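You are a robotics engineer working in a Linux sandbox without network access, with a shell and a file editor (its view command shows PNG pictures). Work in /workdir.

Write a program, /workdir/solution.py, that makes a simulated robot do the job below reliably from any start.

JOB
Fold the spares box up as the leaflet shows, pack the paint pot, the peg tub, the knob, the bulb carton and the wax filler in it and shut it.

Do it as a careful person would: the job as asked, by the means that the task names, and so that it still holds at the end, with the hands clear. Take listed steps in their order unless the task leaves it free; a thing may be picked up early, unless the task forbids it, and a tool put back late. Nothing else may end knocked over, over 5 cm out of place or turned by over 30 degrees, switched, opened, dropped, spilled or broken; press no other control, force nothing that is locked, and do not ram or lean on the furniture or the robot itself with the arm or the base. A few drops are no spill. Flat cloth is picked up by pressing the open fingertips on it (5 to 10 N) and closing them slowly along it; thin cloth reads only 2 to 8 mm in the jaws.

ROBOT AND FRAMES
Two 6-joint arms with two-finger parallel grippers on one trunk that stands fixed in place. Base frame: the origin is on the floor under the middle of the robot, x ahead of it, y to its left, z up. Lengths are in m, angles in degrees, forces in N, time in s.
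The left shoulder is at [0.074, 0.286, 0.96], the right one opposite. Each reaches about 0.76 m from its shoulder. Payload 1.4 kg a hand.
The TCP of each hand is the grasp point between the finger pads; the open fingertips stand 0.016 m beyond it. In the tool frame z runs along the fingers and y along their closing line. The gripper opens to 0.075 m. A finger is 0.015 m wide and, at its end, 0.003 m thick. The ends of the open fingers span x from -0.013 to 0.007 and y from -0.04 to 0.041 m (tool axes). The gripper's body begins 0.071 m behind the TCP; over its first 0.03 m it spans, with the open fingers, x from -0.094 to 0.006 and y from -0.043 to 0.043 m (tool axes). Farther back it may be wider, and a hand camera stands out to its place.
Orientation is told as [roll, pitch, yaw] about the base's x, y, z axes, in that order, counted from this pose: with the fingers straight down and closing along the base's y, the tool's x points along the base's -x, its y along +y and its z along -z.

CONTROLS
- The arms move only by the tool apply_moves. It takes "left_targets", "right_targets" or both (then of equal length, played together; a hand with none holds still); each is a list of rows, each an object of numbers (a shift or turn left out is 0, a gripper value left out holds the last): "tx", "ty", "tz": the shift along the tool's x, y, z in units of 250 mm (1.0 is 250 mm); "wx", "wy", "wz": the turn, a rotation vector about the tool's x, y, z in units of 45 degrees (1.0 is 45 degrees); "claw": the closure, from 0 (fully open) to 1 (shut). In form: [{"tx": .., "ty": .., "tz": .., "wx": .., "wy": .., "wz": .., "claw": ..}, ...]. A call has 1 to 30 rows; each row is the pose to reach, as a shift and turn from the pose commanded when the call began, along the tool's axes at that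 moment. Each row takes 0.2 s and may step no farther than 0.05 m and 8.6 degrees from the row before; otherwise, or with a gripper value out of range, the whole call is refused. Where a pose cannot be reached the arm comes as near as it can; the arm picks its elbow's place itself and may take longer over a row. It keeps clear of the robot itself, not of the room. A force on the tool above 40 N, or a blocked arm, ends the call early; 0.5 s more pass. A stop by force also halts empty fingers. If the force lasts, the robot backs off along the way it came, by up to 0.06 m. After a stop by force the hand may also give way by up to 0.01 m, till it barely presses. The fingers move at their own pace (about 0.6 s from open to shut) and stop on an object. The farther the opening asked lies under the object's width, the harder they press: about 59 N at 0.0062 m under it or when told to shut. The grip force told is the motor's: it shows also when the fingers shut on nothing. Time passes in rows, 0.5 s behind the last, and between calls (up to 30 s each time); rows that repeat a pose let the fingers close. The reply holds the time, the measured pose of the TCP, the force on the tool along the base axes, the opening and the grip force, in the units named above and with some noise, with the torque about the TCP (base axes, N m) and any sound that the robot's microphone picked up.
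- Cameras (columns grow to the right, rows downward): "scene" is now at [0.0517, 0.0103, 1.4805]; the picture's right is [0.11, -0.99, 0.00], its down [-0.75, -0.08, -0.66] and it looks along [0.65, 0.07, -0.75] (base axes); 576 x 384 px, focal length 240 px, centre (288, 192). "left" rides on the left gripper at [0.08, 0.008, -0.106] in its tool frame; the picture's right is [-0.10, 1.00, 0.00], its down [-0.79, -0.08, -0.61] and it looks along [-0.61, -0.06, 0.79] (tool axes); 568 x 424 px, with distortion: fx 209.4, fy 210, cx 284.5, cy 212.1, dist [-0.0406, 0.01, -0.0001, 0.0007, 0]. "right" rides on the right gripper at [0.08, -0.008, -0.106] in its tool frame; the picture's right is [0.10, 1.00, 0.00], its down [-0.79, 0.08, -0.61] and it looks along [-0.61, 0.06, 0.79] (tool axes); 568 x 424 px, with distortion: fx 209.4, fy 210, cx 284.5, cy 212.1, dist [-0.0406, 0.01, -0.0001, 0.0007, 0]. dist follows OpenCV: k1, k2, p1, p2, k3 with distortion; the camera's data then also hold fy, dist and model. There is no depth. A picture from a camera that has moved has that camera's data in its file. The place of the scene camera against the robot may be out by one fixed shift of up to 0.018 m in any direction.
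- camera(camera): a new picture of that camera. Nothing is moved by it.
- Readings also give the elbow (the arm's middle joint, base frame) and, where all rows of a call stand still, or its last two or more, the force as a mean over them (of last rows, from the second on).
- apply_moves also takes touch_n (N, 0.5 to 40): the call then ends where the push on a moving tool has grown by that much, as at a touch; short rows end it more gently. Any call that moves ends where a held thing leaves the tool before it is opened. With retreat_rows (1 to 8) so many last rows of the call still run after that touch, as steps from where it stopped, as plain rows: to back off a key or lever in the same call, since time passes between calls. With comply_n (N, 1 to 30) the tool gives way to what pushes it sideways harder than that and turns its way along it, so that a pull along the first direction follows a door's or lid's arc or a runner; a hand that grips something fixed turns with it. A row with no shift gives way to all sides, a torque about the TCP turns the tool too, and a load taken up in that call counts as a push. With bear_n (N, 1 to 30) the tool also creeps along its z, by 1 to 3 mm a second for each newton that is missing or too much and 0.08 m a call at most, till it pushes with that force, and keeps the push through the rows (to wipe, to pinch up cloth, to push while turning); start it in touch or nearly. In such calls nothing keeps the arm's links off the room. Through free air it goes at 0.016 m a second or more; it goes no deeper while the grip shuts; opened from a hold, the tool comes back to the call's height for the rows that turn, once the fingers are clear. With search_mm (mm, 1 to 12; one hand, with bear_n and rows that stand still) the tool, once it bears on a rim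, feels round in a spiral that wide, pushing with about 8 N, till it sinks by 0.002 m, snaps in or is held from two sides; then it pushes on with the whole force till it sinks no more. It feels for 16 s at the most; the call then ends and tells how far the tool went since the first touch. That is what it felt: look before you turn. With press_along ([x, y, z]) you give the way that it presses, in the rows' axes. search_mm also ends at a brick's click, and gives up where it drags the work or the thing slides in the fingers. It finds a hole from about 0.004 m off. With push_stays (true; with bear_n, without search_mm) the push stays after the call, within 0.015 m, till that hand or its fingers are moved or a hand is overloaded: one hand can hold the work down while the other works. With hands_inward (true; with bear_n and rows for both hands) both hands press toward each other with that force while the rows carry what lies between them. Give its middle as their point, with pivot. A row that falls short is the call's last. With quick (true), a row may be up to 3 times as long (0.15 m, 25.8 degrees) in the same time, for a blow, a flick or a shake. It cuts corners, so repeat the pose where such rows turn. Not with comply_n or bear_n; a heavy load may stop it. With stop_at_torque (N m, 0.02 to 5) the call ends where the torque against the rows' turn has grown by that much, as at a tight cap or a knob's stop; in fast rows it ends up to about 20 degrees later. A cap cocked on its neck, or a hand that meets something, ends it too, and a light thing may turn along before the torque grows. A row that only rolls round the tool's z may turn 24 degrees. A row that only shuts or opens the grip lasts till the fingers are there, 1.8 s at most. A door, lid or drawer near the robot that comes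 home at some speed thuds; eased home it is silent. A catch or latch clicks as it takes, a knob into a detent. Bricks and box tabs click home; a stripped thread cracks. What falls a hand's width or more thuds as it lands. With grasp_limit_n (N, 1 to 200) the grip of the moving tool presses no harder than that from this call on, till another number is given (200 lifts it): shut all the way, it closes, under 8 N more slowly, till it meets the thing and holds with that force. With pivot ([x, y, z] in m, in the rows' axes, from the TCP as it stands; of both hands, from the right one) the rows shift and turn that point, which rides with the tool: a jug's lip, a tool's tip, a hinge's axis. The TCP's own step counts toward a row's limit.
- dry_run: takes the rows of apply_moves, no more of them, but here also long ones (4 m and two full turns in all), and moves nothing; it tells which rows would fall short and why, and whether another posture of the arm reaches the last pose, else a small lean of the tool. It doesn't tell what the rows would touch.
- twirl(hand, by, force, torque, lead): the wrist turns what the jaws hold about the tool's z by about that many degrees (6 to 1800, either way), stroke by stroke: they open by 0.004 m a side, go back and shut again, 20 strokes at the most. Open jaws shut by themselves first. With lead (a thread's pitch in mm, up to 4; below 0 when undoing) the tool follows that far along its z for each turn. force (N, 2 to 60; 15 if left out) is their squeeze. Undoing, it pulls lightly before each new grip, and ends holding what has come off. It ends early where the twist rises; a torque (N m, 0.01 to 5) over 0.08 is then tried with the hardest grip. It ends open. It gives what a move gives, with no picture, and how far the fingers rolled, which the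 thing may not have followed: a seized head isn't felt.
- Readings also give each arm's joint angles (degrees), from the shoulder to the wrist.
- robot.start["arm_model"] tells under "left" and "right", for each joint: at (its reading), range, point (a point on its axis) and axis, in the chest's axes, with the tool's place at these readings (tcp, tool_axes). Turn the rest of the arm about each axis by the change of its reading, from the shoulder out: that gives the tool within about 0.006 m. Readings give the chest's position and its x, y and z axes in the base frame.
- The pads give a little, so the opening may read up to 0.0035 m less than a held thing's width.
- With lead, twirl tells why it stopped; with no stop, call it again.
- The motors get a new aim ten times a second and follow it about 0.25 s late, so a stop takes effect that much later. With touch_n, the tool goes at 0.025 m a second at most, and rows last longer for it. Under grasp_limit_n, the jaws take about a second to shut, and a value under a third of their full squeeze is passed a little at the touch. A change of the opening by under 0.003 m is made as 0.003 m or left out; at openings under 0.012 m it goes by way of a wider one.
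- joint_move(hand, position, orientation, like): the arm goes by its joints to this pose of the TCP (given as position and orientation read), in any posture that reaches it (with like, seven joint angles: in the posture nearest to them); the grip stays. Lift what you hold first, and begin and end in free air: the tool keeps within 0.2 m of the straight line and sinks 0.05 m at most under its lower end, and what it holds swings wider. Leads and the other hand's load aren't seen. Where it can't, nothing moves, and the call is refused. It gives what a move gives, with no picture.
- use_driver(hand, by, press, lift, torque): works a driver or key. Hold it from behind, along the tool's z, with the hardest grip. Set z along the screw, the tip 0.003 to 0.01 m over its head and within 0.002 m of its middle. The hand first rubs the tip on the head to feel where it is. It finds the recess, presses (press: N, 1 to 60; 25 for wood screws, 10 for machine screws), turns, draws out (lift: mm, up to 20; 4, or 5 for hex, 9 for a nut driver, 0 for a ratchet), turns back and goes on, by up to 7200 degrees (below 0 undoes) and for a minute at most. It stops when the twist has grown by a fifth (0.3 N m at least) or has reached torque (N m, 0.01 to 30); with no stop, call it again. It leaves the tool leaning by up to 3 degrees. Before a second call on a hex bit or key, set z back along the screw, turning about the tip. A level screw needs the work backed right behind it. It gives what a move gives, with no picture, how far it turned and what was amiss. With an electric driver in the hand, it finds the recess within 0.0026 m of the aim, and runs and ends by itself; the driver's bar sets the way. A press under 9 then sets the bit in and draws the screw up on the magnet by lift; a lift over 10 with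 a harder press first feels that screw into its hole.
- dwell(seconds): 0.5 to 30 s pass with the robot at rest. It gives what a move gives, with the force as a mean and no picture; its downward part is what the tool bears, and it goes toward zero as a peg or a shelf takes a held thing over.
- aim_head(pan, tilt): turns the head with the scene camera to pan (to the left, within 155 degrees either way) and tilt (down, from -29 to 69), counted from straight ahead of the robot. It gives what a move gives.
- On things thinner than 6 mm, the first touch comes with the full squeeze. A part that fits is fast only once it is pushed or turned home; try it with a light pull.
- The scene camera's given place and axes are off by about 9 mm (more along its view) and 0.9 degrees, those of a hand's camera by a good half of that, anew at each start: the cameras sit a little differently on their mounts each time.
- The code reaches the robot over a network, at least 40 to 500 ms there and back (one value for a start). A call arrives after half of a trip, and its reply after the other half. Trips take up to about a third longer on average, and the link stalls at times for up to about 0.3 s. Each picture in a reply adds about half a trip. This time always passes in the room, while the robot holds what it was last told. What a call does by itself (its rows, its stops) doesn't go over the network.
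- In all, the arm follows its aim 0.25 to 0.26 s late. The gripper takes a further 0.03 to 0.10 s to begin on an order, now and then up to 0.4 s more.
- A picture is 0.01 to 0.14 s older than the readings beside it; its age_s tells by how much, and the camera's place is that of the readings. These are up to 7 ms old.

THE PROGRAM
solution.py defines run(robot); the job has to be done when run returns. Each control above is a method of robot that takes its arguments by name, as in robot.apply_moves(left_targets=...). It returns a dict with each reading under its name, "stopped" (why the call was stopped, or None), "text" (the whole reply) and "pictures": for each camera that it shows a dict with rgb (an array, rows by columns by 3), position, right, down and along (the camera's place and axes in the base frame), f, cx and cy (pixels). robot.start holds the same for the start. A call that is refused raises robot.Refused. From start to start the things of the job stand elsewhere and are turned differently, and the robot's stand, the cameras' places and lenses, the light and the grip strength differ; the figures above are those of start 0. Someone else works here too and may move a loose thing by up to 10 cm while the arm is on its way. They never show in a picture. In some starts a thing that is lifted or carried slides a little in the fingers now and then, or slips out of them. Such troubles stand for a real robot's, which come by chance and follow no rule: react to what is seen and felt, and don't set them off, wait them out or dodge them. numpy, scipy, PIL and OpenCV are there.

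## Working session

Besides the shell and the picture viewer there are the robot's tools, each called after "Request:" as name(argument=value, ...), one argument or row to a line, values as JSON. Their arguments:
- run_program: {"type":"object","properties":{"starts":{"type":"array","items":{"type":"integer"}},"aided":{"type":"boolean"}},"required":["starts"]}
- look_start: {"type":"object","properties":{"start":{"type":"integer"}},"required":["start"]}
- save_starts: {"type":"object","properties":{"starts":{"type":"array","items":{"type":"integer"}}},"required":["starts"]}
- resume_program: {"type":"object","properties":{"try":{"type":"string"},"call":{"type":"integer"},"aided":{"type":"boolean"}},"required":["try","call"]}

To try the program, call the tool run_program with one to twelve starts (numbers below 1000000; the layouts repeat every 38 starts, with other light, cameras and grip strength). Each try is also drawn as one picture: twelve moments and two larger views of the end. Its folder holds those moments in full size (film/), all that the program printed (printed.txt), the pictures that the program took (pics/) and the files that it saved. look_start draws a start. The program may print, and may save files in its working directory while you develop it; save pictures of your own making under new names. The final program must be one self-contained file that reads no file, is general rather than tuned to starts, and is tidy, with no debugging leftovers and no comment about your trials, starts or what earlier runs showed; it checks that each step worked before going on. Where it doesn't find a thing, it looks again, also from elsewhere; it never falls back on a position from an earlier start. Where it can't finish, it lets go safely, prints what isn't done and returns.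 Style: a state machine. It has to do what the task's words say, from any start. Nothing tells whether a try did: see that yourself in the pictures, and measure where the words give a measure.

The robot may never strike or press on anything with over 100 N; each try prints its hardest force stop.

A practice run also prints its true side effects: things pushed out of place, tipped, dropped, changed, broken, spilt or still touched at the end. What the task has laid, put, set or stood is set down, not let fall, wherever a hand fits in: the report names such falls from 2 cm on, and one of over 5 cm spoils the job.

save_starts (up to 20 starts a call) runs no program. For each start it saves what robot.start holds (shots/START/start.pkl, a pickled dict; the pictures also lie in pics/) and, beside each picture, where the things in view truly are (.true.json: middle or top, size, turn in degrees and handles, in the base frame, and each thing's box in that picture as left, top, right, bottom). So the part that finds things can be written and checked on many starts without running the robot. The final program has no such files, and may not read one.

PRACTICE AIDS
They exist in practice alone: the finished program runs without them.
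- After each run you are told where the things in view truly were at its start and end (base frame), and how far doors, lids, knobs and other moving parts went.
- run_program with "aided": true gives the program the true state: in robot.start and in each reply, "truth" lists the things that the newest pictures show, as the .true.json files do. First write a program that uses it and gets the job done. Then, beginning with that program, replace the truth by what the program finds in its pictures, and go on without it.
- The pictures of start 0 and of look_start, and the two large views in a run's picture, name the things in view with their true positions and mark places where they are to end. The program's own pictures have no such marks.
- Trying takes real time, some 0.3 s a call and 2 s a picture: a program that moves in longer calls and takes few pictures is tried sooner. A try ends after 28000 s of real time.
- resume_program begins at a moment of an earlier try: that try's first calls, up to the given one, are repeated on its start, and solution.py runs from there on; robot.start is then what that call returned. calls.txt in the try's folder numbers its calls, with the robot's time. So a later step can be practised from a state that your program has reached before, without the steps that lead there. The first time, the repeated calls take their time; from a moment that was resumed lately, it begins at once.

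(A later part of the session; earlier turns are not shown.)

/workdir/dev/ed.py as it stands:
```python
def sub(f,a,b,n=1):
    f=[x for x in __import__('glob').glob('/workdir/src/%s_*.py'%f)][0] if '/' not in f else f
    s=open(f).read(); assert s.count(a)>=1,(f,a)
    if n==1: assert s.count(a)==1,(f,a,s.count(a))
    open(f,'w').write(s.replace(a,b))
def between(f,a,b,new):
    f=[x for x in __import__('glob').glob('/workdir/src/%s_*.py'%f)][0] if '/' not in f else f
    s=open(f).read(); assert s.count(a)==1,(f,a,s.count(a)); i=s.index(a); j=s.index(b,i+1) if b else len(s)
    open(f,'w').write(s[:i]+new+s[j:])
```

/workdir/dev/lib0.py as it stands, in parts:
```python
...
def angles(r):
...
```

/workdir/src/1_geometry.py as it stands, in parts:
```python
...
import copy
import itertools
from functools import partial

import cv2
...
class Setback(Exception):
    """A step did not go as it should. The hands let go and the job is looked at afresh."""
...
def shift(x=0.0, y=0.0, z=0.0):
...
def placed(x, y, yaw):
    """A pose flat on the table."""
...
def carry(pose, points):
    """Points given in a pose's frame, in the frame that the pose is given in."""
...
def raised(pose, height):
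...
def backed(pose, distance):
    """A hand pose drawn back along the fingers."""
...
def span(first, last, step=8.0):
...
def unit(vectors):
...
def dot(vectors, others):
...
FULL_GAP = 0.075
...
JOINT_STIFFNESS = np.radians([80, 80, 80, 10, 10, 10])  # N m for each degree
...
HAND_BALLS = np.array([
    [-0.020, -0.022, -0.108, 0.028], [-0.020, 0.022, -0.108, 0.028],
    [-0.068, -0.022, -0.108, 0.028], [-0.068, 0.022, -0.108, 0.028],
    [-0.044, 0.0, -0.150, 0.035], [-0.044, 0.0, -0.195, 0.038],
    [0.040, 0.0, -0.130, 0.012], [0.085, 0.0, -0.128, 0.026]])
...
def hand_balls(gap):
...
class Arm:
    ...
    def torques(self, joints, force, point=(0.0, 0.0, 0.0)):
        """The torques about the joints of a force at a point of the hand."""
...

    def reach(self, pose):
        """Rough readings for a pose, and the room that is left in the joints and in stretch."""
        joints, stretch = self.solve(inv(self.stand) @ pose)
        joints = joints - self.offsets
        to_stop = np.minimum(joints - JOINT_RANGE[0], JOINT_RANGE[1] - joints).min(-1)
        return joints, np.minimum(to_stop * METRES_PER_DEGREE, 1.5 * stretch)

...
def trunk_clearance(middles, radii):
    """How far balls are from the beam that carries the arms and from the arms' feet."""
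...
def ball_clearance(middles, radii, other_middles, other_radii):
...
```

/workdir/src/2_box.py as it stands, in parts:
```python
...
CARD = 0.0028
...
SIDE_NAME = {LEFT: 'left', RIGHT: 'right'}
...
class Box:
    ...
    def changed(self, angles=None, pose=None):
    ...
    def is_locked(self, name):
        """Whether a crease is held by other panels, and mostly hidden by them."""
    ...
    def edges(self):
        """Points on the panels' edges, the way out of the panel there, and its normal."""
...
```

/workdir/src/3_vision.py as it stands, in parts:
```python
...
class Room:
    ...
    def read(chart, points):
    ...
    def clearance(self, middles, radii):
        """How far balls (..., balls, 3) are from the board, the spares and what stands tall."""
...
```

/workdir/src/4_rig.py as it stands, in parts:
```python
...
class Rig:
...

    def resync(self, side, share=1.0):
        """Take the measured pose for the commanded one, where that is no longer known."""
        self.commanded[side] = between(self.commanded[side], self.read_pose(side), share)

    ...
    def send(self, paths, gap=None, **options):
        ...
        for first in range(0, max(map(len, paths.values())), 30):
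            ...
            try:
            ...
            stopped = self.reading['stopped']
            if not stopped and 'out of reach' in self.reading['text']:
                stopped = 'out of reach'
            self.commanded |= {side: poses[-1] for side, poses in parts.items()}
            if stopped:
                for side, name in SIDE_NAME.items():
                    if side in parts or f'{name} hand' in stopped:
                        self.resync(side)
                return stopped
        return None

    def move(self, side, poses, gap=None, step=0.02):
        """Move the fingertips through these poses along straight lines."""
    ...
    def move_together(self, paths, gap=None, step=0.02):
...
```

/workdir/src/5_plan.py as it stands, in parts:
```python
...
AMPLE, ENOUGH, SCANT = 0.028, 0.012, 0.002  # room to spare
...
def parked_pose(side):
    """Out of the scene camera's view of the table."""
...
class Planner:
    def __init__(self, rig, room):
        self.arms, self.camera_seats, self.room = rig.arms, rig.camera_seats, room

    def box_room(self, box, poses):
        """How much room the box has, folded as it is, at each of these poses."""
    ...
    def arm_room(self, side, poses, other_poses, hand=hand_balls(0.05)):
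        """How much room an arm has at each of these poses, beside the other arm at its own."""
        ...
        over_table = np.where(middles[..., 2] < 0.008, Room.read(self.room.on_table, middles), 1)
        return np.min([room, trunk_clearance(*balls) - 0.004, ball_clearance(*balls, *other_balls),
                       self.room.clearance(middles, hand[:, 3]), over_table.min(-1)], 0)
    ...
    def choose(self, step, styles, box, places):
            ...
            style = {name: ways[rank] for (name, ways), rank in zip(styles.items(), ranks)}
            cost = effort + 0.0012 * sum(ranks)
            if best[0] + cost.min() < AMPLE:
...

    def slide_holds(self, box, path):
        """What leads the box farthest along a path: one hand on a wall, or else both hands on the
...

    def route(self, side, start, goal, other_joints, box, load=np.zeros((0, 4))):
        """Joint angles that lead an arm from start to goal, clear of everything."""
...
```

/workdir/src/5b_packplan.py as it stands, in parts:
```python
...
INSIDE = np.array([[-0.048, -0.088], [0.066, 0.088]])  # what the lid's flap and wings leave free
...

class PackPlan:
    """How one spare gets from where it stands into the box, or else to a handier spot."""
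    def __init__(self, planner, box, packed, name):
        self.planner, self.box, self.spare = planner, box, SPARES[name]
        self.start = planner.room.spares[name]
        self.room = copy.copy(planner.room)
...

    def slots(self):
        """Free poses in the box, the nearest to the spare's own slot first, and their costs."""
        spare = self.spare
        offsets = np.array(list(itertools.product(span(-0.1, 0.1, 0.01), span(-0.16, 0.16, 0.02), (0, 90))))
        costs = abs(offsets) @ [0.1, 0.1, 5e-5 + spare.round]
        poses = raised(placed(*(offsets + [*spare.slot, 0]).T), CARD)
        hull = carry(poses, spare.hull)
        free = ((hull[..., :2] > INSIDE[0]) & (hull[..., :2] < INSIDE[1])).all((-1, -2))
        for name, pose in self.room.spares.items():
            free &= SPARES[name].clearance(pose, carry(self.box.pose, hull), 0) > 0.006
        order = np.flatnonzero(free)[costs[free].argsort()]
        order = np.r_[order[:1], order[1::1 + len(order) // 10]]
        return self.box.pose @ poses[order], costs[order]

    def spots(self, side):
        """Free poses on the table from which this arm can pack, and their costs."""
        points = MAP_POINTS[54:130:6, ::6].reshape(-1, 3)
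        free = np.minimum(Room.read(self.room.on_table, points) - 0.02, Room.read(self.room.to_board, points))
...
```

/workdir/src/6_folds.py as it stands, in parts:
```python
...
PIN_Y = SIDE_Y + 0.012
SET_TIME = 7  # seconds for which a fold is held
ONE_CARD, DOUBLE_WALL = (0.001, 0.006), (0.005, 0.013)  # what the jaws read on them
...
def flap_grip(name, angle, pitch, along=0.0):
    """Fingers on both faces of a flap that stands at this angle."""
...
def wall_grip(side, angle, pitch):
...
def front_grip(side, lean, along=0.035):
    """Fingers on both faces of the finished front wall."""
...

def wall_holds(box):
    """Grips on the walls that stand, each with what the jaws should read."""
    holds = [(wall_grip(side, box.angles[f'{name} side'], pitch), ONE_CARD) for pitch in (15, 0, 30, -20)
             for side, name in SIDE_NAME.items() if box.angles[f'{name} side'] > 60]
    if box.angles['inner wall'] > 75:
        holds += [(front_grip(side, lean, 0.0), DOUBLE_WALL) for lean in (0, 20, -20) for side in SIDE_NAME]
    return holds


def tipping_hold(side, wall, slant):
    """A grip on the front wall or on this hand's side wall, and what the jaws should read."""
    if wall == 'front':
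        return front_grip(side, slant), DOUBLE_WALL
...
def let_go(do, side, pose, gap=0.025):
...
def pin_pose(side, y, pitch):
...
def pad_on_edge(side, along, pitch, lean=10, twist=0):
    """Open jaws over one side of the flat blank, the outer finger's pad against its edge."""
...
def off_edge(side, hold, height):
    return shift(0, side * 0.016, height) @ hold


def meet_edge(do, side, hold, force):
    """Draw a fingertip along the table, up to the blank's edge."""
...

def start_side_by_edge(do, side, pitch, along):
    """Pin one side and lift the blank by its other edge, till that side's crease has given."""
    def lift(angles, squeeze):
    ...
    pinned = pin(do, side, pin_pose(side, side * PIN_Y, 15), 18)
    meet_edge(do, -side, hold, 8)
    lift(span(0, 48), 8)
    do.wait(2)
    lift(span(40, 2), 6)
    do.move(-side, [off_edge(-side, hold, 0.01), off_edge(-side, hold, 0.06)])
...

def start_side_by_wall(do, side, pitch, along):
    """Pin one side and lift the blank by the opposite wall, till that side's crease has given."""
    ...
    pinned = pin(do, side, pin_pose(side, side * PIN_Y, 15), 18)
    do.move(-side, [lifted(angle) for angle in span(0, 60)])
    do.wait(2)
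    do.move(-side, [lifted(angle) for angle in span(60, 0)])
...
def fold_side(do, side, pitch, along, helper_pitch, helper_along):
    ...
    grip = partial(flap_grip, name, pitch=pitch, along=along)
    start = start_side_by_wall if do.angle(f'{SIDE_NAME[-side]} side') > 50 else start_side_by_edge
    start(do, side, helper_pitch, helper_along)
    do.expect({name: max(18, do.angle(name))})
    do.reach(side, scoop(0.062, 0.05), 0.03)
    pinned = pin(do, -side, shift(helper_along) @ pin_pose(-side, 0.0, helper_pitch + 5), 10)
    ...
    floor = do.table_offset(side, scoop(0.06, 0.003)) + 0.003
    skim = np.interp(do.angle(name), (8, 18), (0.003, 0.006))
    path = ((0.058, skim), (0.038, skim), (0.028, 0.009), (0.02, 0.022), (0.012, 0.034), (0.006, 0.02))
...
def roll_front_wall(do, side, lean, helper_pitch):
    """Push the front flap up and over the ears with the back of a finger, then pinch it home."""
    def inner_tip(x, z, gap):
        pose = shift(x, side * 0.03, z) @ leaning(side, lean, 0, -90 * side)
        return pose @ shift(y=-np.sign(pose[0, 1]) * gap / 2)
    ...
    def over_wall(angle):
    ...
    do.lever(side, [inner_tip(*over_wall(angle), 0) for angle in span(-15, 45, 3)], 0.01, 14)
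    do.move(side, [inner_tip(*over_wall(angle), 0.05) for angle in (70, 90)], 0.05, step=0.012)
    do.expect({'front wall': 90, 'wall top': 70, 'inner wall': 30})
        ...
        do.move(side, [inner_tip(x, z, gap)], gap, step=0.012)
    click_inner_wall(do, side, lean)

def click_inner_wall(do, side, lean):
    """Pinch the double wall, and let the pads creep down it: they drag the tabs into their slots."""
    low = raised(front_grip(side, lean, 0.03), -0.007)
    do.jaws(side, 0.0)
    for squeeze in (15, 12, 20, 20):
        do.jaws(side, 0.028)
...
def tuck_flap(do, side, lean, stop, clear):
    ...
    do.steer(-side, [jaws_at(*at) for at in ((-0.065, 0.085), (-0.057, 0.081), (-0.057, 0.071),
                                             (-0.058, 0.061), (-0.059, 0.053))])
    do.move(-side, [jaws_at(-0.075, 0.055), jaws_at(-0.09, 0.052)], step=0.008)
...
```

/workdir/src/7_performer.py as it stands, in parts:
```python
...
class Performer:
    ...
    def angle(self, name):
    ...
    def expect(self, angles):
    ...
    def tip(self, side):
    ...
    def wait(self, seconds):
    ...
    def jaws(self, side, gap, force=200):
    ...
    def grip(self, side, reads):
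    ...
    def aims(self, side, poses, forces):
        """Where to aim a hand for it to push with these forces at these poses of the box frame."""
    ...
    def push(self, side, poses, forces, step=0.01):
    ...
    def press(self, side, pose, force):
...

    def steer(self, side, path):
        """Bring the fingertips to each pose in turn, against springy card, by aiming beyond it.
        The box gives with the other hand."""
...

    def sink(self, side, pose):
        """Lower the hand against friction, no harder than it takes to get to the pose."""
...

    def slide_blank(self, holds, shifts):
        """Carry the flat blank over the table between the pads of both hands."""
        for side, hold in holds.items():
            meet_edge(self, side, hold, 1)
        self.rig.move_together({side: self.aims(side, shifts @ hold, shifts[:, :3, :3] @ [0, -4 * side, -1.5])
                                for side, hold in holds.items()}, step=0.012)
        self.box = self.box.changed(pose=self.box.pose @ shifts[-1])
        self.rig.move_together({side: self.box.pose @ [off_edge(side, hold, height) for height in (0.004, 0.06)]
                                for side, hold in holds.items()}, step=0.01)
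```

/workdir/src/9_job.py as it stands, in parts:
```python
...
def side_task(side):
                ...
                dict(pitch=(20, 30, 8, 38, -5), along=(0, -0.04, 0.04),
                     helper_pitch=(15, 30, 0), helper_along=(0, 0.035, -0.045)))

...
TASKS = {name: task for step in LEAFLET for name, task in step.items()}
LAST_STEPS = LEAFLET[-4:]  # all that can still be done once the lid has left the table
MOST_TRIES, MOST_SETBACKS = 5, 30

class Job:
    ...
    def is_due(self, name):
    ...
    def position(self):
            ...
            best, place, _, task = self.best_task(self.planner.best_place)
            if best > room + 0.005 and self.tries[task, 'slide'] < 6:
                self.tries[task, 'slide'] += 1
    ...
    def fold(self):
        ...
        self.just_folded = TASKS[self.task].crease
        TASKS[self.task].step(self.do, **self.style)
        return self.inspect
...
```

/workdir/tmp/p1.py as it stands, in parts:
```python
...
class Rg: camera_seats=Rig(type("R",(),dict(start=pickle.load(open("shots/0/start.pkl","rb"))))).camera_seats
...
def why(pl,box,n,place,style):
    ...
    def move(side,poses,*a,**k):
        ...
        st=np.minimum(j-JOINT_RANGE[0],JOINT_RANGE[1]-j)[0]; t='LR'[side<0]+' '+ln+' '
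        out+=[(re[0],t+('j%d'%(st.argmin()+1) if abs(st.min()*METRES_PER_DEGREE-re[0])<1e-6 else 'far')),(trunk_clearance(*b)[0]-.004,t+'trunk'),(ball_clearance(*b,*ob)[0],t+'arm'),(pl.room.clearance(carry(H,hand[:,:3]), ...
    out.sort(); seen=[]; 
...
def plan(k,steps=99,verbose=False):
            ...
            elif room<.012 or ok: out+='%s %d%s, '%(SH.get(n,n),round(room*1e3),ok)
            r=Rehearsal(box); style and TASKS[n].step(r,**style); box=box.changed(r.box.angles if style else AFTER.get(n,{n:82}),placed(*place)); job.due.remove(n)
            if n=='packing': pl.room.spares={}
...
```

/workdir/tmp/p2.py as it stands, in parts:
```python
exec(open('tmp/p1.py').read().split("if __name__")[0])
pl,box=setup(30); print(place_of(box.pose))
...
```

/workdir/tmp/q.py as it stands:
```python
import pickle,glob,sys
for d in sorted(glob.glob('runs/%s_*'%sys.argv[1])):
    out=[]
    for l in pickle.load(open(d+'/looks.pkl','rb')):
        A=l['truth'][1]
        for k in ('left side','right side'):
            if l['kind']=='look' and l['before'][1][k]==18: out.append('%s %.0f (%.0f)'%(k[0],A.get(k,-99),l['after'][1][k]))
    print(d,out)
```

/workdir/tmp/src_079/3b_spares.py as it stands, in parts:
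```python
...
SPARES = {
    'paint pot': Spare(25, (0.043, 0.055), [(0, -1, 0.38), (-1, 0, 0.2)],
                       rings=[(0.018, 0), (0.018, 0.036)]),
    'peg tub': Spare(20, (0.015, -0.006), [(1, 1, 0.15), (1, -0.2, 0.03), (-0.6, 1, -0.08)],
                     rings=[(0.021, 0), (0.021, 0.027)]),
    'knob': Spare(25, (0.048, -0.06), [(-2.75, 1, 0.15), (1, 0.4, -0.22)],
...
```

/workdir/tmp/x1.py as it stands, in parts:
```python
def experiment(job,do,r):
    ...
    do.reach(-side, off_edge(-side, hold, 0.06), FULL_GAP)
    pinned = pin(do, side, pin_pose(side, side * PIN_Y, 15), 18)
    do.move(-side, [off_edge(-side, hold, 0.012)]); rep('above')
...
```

```bash
cd /workdir && cat > tmp/e.py <<'EOF'
exec(open('dev/ed.py').read())
sub('1',"    def reach(self, pose):",'''    def digging(self, poses, ways):
        """How hard fingertips that rub these ways over the table are dug into it by friction, as
        the joints give. Near 1 they jam."""
        joints = self.reach(poses)[0]
        lifting = self.torques(joints, Z) / JOINT_STIFFNESS
        return dot(lifting, self.torques(joints, ways)) / dot(lifting, self.torques(joints, Z))

    def reach(self, pose):''')
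sub('4',"    def resync(self","""    def upward_force(self, side):
        return self.reading[f'{self.arms[side].name}_contact_force'][2]

    def resync(self""")
sub('4',"""            if not stopped and 'out of reach' in self.reading['text']:
                stopped = 'out of reach'
            self.commanded |= {side: poses[-1] for side, poses in parts.items()}
            if stopped:
                for side, name in SIDE_NAME.items():
                    if side in parts or f'{name} hand' in stopped:
                        self.resync(side)
                return stopped
""","""            self.commanded |= {side: poses[-1] for side, poses in parts.items()}
            for side, name in SIDE_NAME.items():
                if (f'{name} hand out of reach' in self.reading['text']
                        or stopped and (side in parts or f'{name} hand' in stopped)):
                    self.resync(side)
            shortfalls = re.findall(r'short by ([\\d.]+) m', self.reading['text'])
            if stopped or any(float(shortfall) > 0.012 for shortfall in shortfalls):
                return stopped or 'out of reach'
""")
sub('1',"import itertools\n","import itertools\nimport re\n")
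# planner
sub('5',"        self.arms, self.camera_seats, self.room = rig.arms, rig.camera_seats, room\n","        self.arms, self.camera_seats, self.room = rig.arms, rig.camera_seats, room\n        self.tried = collections.Counter()  # how often each step has been made in each style\n")
sub('5',"cost = effort + 0.0012 * sum(ranks)","cost = effort + 0.0012 * sum(ranks) + 0.004 * self.tried[step, *style.values()]")
sub('5',"        return np.min([room, trunk_clearance(*balls) - 0.004, ball_clearance(*balls, *other_balls),","        return np.min([room, trunk_clearance(*balls) - 0.004, ball_clearance(*balls, *other_balls) - 0.008,")
sub('5',"    def steer(self, side, path):\n        self.move(side, path)","    def steer(self, side, path, most, gap=None):\n        self.move(side, path, gap)")
between('5',"    def slide_holds","    def route",'''    def keeping_hold(self, side, hold, box, path, pad):
        """For how many places of a path a hand can keep a hold on the box, and how good it is."""
        poses, hand = placed(*path.T), hand_balls(FULL_GAP if pad else 0.04)
        room = np.min([self.arm_room(side, poses @ pose, parked_pose(-side), hand)
                       for pose in (backed(hold, 0.06), off_edge(side, hold, 0) if pad else hold)], 0)
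        body = carry(box.pose @ hold, HAND_BALLS[:, :3])
        room = np.minimum.accumulate(room * (box.clearance(body, HAND_BALLS[:, 3]) > 0.012))
        count = int((room > SCANT).sum())
        worth = min(room[count - 1], AMPLE)
        if pad:
            ways = unit(np.gradient((poses @ hold)[:, :3, 3], axis=0))
            worth -= 0.025 * max(0.1, self.arms[side].digging(poses @ hold, ways).max())
        return count, worth

    def slide_holds(self, box, path):
        """What leads the box farthest along a path: one hand on a wall, or else both hands on the
        blank's edges. Returns the holds, what the jaws should read, and the path as far as that."""
        def best(side, holds, pad):
            rated = [self.keeping_hold(side, hold, box, path, pad) for hold in holds]
            rank = max(range(len(holds)), key=lambda k: (rated[k][0], rated[k][1] - 3e-4 * k))
            return *rated[rank], holds[rank]

        options = []
        for (holds, reads), side in itertools.product(wall_holds(box), SIDE_NAME):
            count, worth, hold = best(side, holds, False)
            options.append((count, worth, {side: hold}, reads))
        for along in () if options else (0.04, 0, 0.09, -0.05, -0.1):
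            styles = list(itertools.product((0, -25, 25), (15, 0, 30, -15, -30)))
            counts, worths, holds = zip(*(
                best(side, [pad_on_edge(side, along, pitch, twist=twist) for twist, pitch in styles], True)
                for side in SIDE_NAME))
            options.append((min(counts), min(worths) - 0.02 * abs(along - 0.04), dict(zip(SIDE_NAME, holds)), None))
        count, _, holds, reads = max(options, key=lambda option: option[:2])
        if count < 3:
            raise Setback('no hand can slide the box')
        return holds, reads, path[:count]

''')
between('6',"def wall_holds","def tipping_hold",'''def wall_holds(box):
    """For each wall that stands, grips on it and what the jaws should read."""
    styles = list(itertools.product((0, -0.04, 0.04), (15, 0, 30, -20)))
    holds = [([flap_grip(name, box.angles[name], pitch, along) for along, pitch in styles], ONE_CARD)
             for name in ('left side', 'right side') if box.angles[name] > 60]
    if box.is_locked('inner wall'):
        holds.append(([front_grip(side, lean, 0.0) for lean in (0, 20, -20) for side in SIDE_NAME],
                      DOUBLE_WALL))
    return holds


''')
between('6',"def meet_edge","def start_side_by_edge",'''def meet_edge(do, side, hold, squeezes):
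    """Draw a fingertip along the table up to the blank's edge, and press on that ever harder."""
    do.move(side, [off_edge(side, hold, 0.012)])
    do.press(side, off_edge(side, hold, 0), 2)
    for squeeze in squeezes:
        do.push(side, [hold], [[0, -side * squeeze, -2 - 0.25 * squeeze]], 0.008)


''')
sub('6',"return shift(0, side * 0.016, height) @ hold","return shift(0, side * 0.013, height) @ hold")
sub('6',"""    meet_edge(do, -side, hold, 8)
    lift(span(0, 48), 8)
    do.wait(2)
""","""    meet_edge(do, -side, hold, (3, 6, 9))
    lift(span(4, 12), 9)
    lift(span(20, 52), 8)
    do.wait(SET_TIME)
""")
sub('6',"span(0, 60)])\n    do.wait(2)","span(0, 60)])\n    do.wait(SET_TIME)")
sub('6',"""    start = start_side_by_wall if do.angle(f'{SIDE_NAME[-side]} side') > 50 else start_side_by_edge
    start(do, side, helper_pitch, helper_along)
    do.expect({name: max(18, do.angle(name))})
""","""    if do.angle(name) < 6.5:
        by_wall = do.angle(f'{SIDE_NAME[-side]} side') > 50
        (start_side_by_wall if by_wall else start_side_by_edge)(do, side, helper_pitch, helper_along)
        do.expect({name: 13})
        if by_wall:  # the box can be slid by that wall, so the rest may be done elsewhere
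            return
""")
sub('6',"skim = np.interp(do.angle(name), (8, 18), (0.003, 0.006))","skim = np.interp(do.angle(name), (8, 18), (0.002, 0.006))")
# roll-over
sub('6',"""    def inner_tip(x, z, gap):
        pose = shift(x, side * 0.03, z)""","""    def inner_tip(x, z, gap, y=0.04):
        pose = shift(x, side * y, z)""")
between('6',"    do.move(side, [inner_tip(*over_wall(angle), 0.05) for angle in (70, 90)]","    click_inner_wall(do, side, lean)",'''    path = [over_wall(65), (-0.04, 0.055), (-0.043, 0.042), (-0.044, 0.03)]
    do.steer(side, [inner_tip(*at, 0.05) for at in path], 0.028, 0.05)
    do.expect({'front wall': 90, 'wall top': 70, 'inner wall': 30})
    let_go(do, -side, wall_grip(-side, 90, helper_pitch))
    for x, z, gap in ((-0.05, 0.025, 0.04), (-0.052, 0.01, 0.036), (-0.056, -0.003, 0.029),
                      (-0.06, -0.008, 0.022), (-0.062, 0.017, 0.02)):
        do.move(side, [inner_tip(x, z, gap, 0.03)], gap, step=0.012)
''')
sub('6',"(-0.058, 0.061), (-0.059, 0.053))])","(-0.058, 0.061), (-0.059, 0.053))], 0.012)")
sub('6',"    do.jaws(side, 0.0)\n    for squeeze in (15, 12, 20, 20):","    do.grip(side, (DOUBLE_WALL[0], 0.03))\n    for squeeze in (15, 12, 20, 20):")
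between('7',"    def steer","    def sink",'''    def steer(self, side, path, most, gap=None):
        """Bring the fingertips to each pose in turn, against springy card, by aiming beyond it:
        by so much at the most, or more towards the lid. The box gives with the other hand."""
        rest, held_at, lead = self.box.pose, self.rig.pose(-side)[:2, 3], np.zeros(3)
        for pose in path:
            for _ in range(4):
                self.move(side, [shift(*lead) @ pose], gap, step=0.008)
                self.box = self.box.changed(pose=shift(*self.rig.pose(-side)[:2, 3] - held_at) @ rest)
                miss = pose[:3, 3] - self.tip(side)
                lead = np.clip(lead + 0.8 * miss, -most, [0.03, most, most])
                if norm(miss) < 0.002:
                    break

''')
between('7',"    def slide_blank",None,'''    def slide_blank(self, holds, shifts):
        """Carry the flat blank over the table between the pads of both hands. A fingertip that
        digs in is aimed higher, and one that leaves the table lower."""
        for side, hold in holds.items():
            meet_edge(self, side, hold, [0.5])
        levels, rises = {side: self.tip(side)[2] for side in holds}, dict.fromkeys(holds, 0.0)
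        for pose in self.box.pose @ shifts:
            self.box = self.box.changed(pose=pose)
            self.rig.move_together({
                side: self.aims(side, [raised(hold, rises[side])], [[0, -4 * side, -1.5]])
                for side, hold in holds.items()}, step=0.012)
            for side in holds:
                digs, floats = self.rig.upward_force(side) - 5, self.tip(side)[2] - levels[side] - 0.001
                rises[side] += min(0.001 * digs, 0.006) if digs > 0 else -np.clip(floats, 0, 0.003)
        self.rig.move_together({
            side: self.box.pose @ [off_edge(side, hold, height) for height in (0.004, 0.06)]
            for side, hold in holds.items()}, step=0.01)


''')
sub('9',"""            if best > room + 0.005 and self.tries[task, 'slide'] < 6:""","""            slides = self.tries[task, 'slide']
            if slides < 2 * MOST_TRIES and (best - room > 0.004 + 0.002 * slides or room < SCANT < best):""")
sub('9',"        TASKS[self.task].step(self.do, **self.style)","        self.planner.tried[TASKS[self.task].step, *self.style.values()] += 1\n        TASKS[self.task].step(self.do, **self.style)")
sub('9',"MOST_TRIES, MOST_SETBACKS = 5, 30","MOST_TRIES, MOST_SETBACKS = 7, 30")
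# packing
between('5b',"    def slots","    def spots",'''    def slots(self):
        """Poses in the box that leave room for the spares to come, and their costs."""
        def leaves_room(pose):
            taken = self.packed | {self.name: pose}
            for name in sorted(SPARES.keys() - taken.keys(), key=lambda name: -SPARES[name].length):
                poses = free_slots(name, taken)[0]
                if not len(poses):
                    return False
                taken[name] = poses[0]
            return True

        poses, costs = free_slots(self.name, self.packed)
        some = [k for k in range(len(poses)) if k < 3 or k % (1 + len(poses) // 14) == 0]
        some = [k for k in some if leaves_room(poses[k])] or some
        return self.box.pose @ poses[some], costs[some]

''')
sub('5b',"class PackPlan:",'''def free_slots(name, taken):
    """Free poses for a spare in the box frame, the nearest to its own slot first, and their costs."""
    spare = SPARES[name]
    offsets = np.array(list(itertools.product(span(-0.1, 0.1, 0.005), span(-0.16, 0.16, 0.01), (0, 90))))
    costs = abs(offsets) @ [0.1, 0.1, 5e-5 + spare.round]
    poses = raised(placed(*(offsets + [*spare.slot, 0]).T), CARD)
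    hull = carry(poses, spare.hull)
    free = ((hull[..., :2] > INSIDE[0]) & (hull[..., :2] < INSIDE[1])).all((-1, -2)) & (costs < 1)
    for other, pose in taken.items():
        free[free] = SPARES[other].clearance(pose, hull[free], 0) > 0.006
    order = np.flatnonzero(free)[costs[free].argsort()]
    return poses[order], costs[order]


class PackPlan:''')
sub('5b',"        self.planner, self.box, self.spare = planner, box, SPARES[name]\n","        self.planner, self.box, self.packed = planner, box, packed\n        self.name, self.spare = name, SPARES[name]\n")
sub('tmp/p1.py',"job.due.remove(n)","(job.due.remove(n) if n=='packing' or not style or not job.__setattr__('do',job.do) and not (setattr(job.do,'box',box) or job.is_due(n)) else 0)")
sub('tmp/p1.py',"(ball_clearance(*b,*ob)[0]","(ball_clearance(*b,*ob)[0]-.008")
sub('tmp/q.py',"==18","==13")
EOF
python3 tmp/e.py && (time OMP_NUM_THREADS=1 timeout 570 python3 tmp/p1.py 15 19 20 26 30 33 36 12 s2 vv) 2>&1 | tail -50
```

```text
fine:
15: 
 LS 28 [40  8  0] [20, 0, 15, 0]  R lift:121 far 30; R unpin:92 trunk 32; box 34
 RS 28 [40  8  0] [20, 0, 15, 0]  box 34; L start_si:144 j4 38
 RS 28 [41  3  0] [30, 0, 15, 0]  R twist_up:161 j4 40; L unpin:92 trunk 45; R fold_sid:189 room 45
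19: 
 RS 20 [36 18 24] [38, -0.04, 15, 0.035]  R twist_up:161 trunk 20; R fold_sid:189 room 23; box 26
 LS 11 [39 13 28] [20, 0, 30, -0.045]  L pin:83 trunk 11; R take:63 room 12; box 13; R start_si:144 far 14
 LS 28 [40 18 16] [20, 0, 15, 0]  L fold_sid:189 trunk 28; R pin:85 far 32
20: 
 RS 13 [36 21 28] [38, -0.04, 15, 0.035]  R fold_sid:193 room 13; R twist_up:161 far 15; L meet_edg:108 trunk 17
 LS 3 [40 13 30] [20, 0, 30, -0.045]  R take:63 room 3; L pin:83 trunk 4; R start_si:144 far 8; box 11
 LS 28 [45 16 24] [38, 0, 30, 0]  box 29; L fold_sid:186 room 30; L fold_sid:193 trunk 33
26: 
 RS 28 [40 14 24] [30, -0.04, 15, 0]  L meet_edg:108 trunk 29; R fold_sid:193 room 31; box 34
 LS 28 [41 10 24] [20, 0, 30, -0.045]  R start_si:144 far 28; L pin:83 trunk 28; box 35
 LS 23 [43 10 24] [30, 0, 15, 0]  box 23; L fold_sid:186 trunk 25; L fold_sid:189 room 29
30: 
 RS 7 [37 20 20] [38, -0.04, 15, 0.035]  box 7; R fold_sid:189 room 8; R twist_up:161 far 10; R twist_up:161 trunk 11
 LS -4 [40 15 28] [20, 0, 30, -0.045]  box -4; L pin:83 trunk -2; R start_si:144 far -2; R take:63 room 3
 LS 20 [52 21 10] [20, 0.04, 30, -0.045]  R pin:85 far 20; box 20; L fold_sid:186 room 23
33: 
 RS 13 [36 22 26] [38, -0.04, 15, 0.035]  R fold_sid:193 room 13; R twist_up:161 trunk 14; R twist_up:161 far 19
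 LS 4 [39 16 30] [20, 0, 30, -0.045]  box 4; L pin:83 trunk 5; R start_si:144 far 6; R take:63 room 8
 LS 28 [43 20  0] [20, 0.04, 30, 0]  L fold_sid:186 room 28; box 34
36: 
 LS 27 [45 18 24] [30, 0, 30, 0]  R lift:121 far 27; box 28; R meet_edg:107 room 32
 RS 28 [40 18 24] [20, 0, 15, 0]  L take:61 trunk 31; L start_si:144 j4 36
 RS 28 [40 14 32] [30, 0, 15, 0]  R twist_up:161 far 30; R fold_sid:193 room 31
12: 
 RS 21 [35 20 26] [38, 0, 0, 0.035]  R twist_up:161 far 21; L meet_edg:108 trunk 21; R twist_up:161 trunk 22; R fold_sid:189 room 23
 LS 12 [44 19 56] [20, 0, 30, -0.045]  R take:63 room 12; R start_si:144 far 13; box 13; L pin:83 trunk 14
 LS 28 [43 18 16] [20, 0, 15, 0]  R pin:85 far 33; L fold_sid:189 trunk 36

real	0m58.891s
user	1m38.667s
sys	0m5.677s
```

```bash
cd /workdir && cat > tmp/e.py <<'EOF'
exec(open('dev/ed.py').read())
sub('6',"def start_side_by_edge(do, side, pitch, along):","def start_side_by_edge(do, side, pin_pitch, pitch, along):")
sub('6',"def start_side_by_wall(do, side, pitch, along):","def start_side_by_wall(do, side, pin_pitch, pitch, along):")
sub('6',"pin_pose(side, side * PIN_Y, 15), 18)","pin_pose(side, side * PIN_Y, pin_pitch), 18)",2)
sub('6',"(start_side_by_wall if by_wall else start_side_by_edge)(do, side, helper_pitch, helper_along)","start = start_side_by_wall if by_wall else start_side_by_edge\n        start(do, side, min(pitch - 5, 20), helper_pitch, helper_along)")
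sub('9',"helper_pitch=(15, 30, 0)","helper_pitch=(15, 30, 0, 40)")
EOF
python3 tmp/e.py && (time OMP_NUM_THREADS=1 timeout 570 python3 tmp/p1.py 19 20 30 33 12 s2 vv) 2>&1 | tail -50
```

```text
fine:
19: 
 RS 20 [36 18 24] [38, -0.04, 15, 0.035]  R twist_up:161 trunk 20; R fold_sid:190 room 23; box 26
 LS 28 [38 16 24] [8, 0, 40, -0.045]  R let_go:73 trunk 29; R start_si:144 far 32; R take:63 room 34
 LS 28 [40 18 16] [20, 0, 15, 0]  L fold_sid:190 trunk 28; R pin:85 far 32
20: 
 RS 14 [36 22 30] [38, -0.04, 15, 0.035]  L meet_edg:108 trunk 14; R fold_sid:194 room 14; R twist_up:161 far 19; L meet_edg:107 room 21
 LS 25 [41 20 48] [8, 0, 40, -0.045]  R take:63 room 25; L pin:83 trunk 29; box 29
 LS 28 [45 16 24] [38, 0, 30, 0]  box 29; L fold_sid:187 room 30; L fold_sid:194 trunk 33
30: 
 RS 7 [37 20 20] [38, -0.04, 15, 0.035]  box 7; R fold_sid:190 room 8; R twist_up:161 far 10; R twist_up:161 trunk 11
 LS 6 [40 18 38] [8, 0, 40, 0]  R start_si:144 far 6; L pin:86 trunk 8; R take:63 room 8; L unpin:92 room 10
 LS 28 [53 22  8] [20, 0.04, 40, -0.045]  box 28
33: 
 RS 13 [36 22 26] [38, -0.04, 15, 0.035]  R fold_sid:194 room 13; R twist_up:161 trunk 14; R twist_up:161 far 19
 LS 26 [36 16 32] [-5, 0, 40, -0.045]  L pin:86 trunk 26; box 28; R let_go:73 trunk 28; R take:63 room 33
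 LS 28 [43 20  0] [20, 0.04, 30, 0]  L fold_sid:187 room 28; box 34
12: 
 LS 20 [40 22 24] [8, 0.04, 30, 0]  R meet_edg:108 room 20; R unpin:92 trunk 26; box 26; L fold_sid:190 trunk 27
 RS 28 [40 22 16] [20, 0, 15, 0]  L take:63 trunk 33; R pin:86 room 39; L start_si:144 j4 39
 RS 28 [32 22 48] [38, 0.04, 0, 0.035]  R twist_up:161 trunk 28; R fold_sid:194 room 31; L pin:83 trunk 35

real	0m48.149s
user	1m25.928s
sys	0m4.089s
```

```bash
cd /workdir && dev/build setbacks=8
```

```text
(no output)
```

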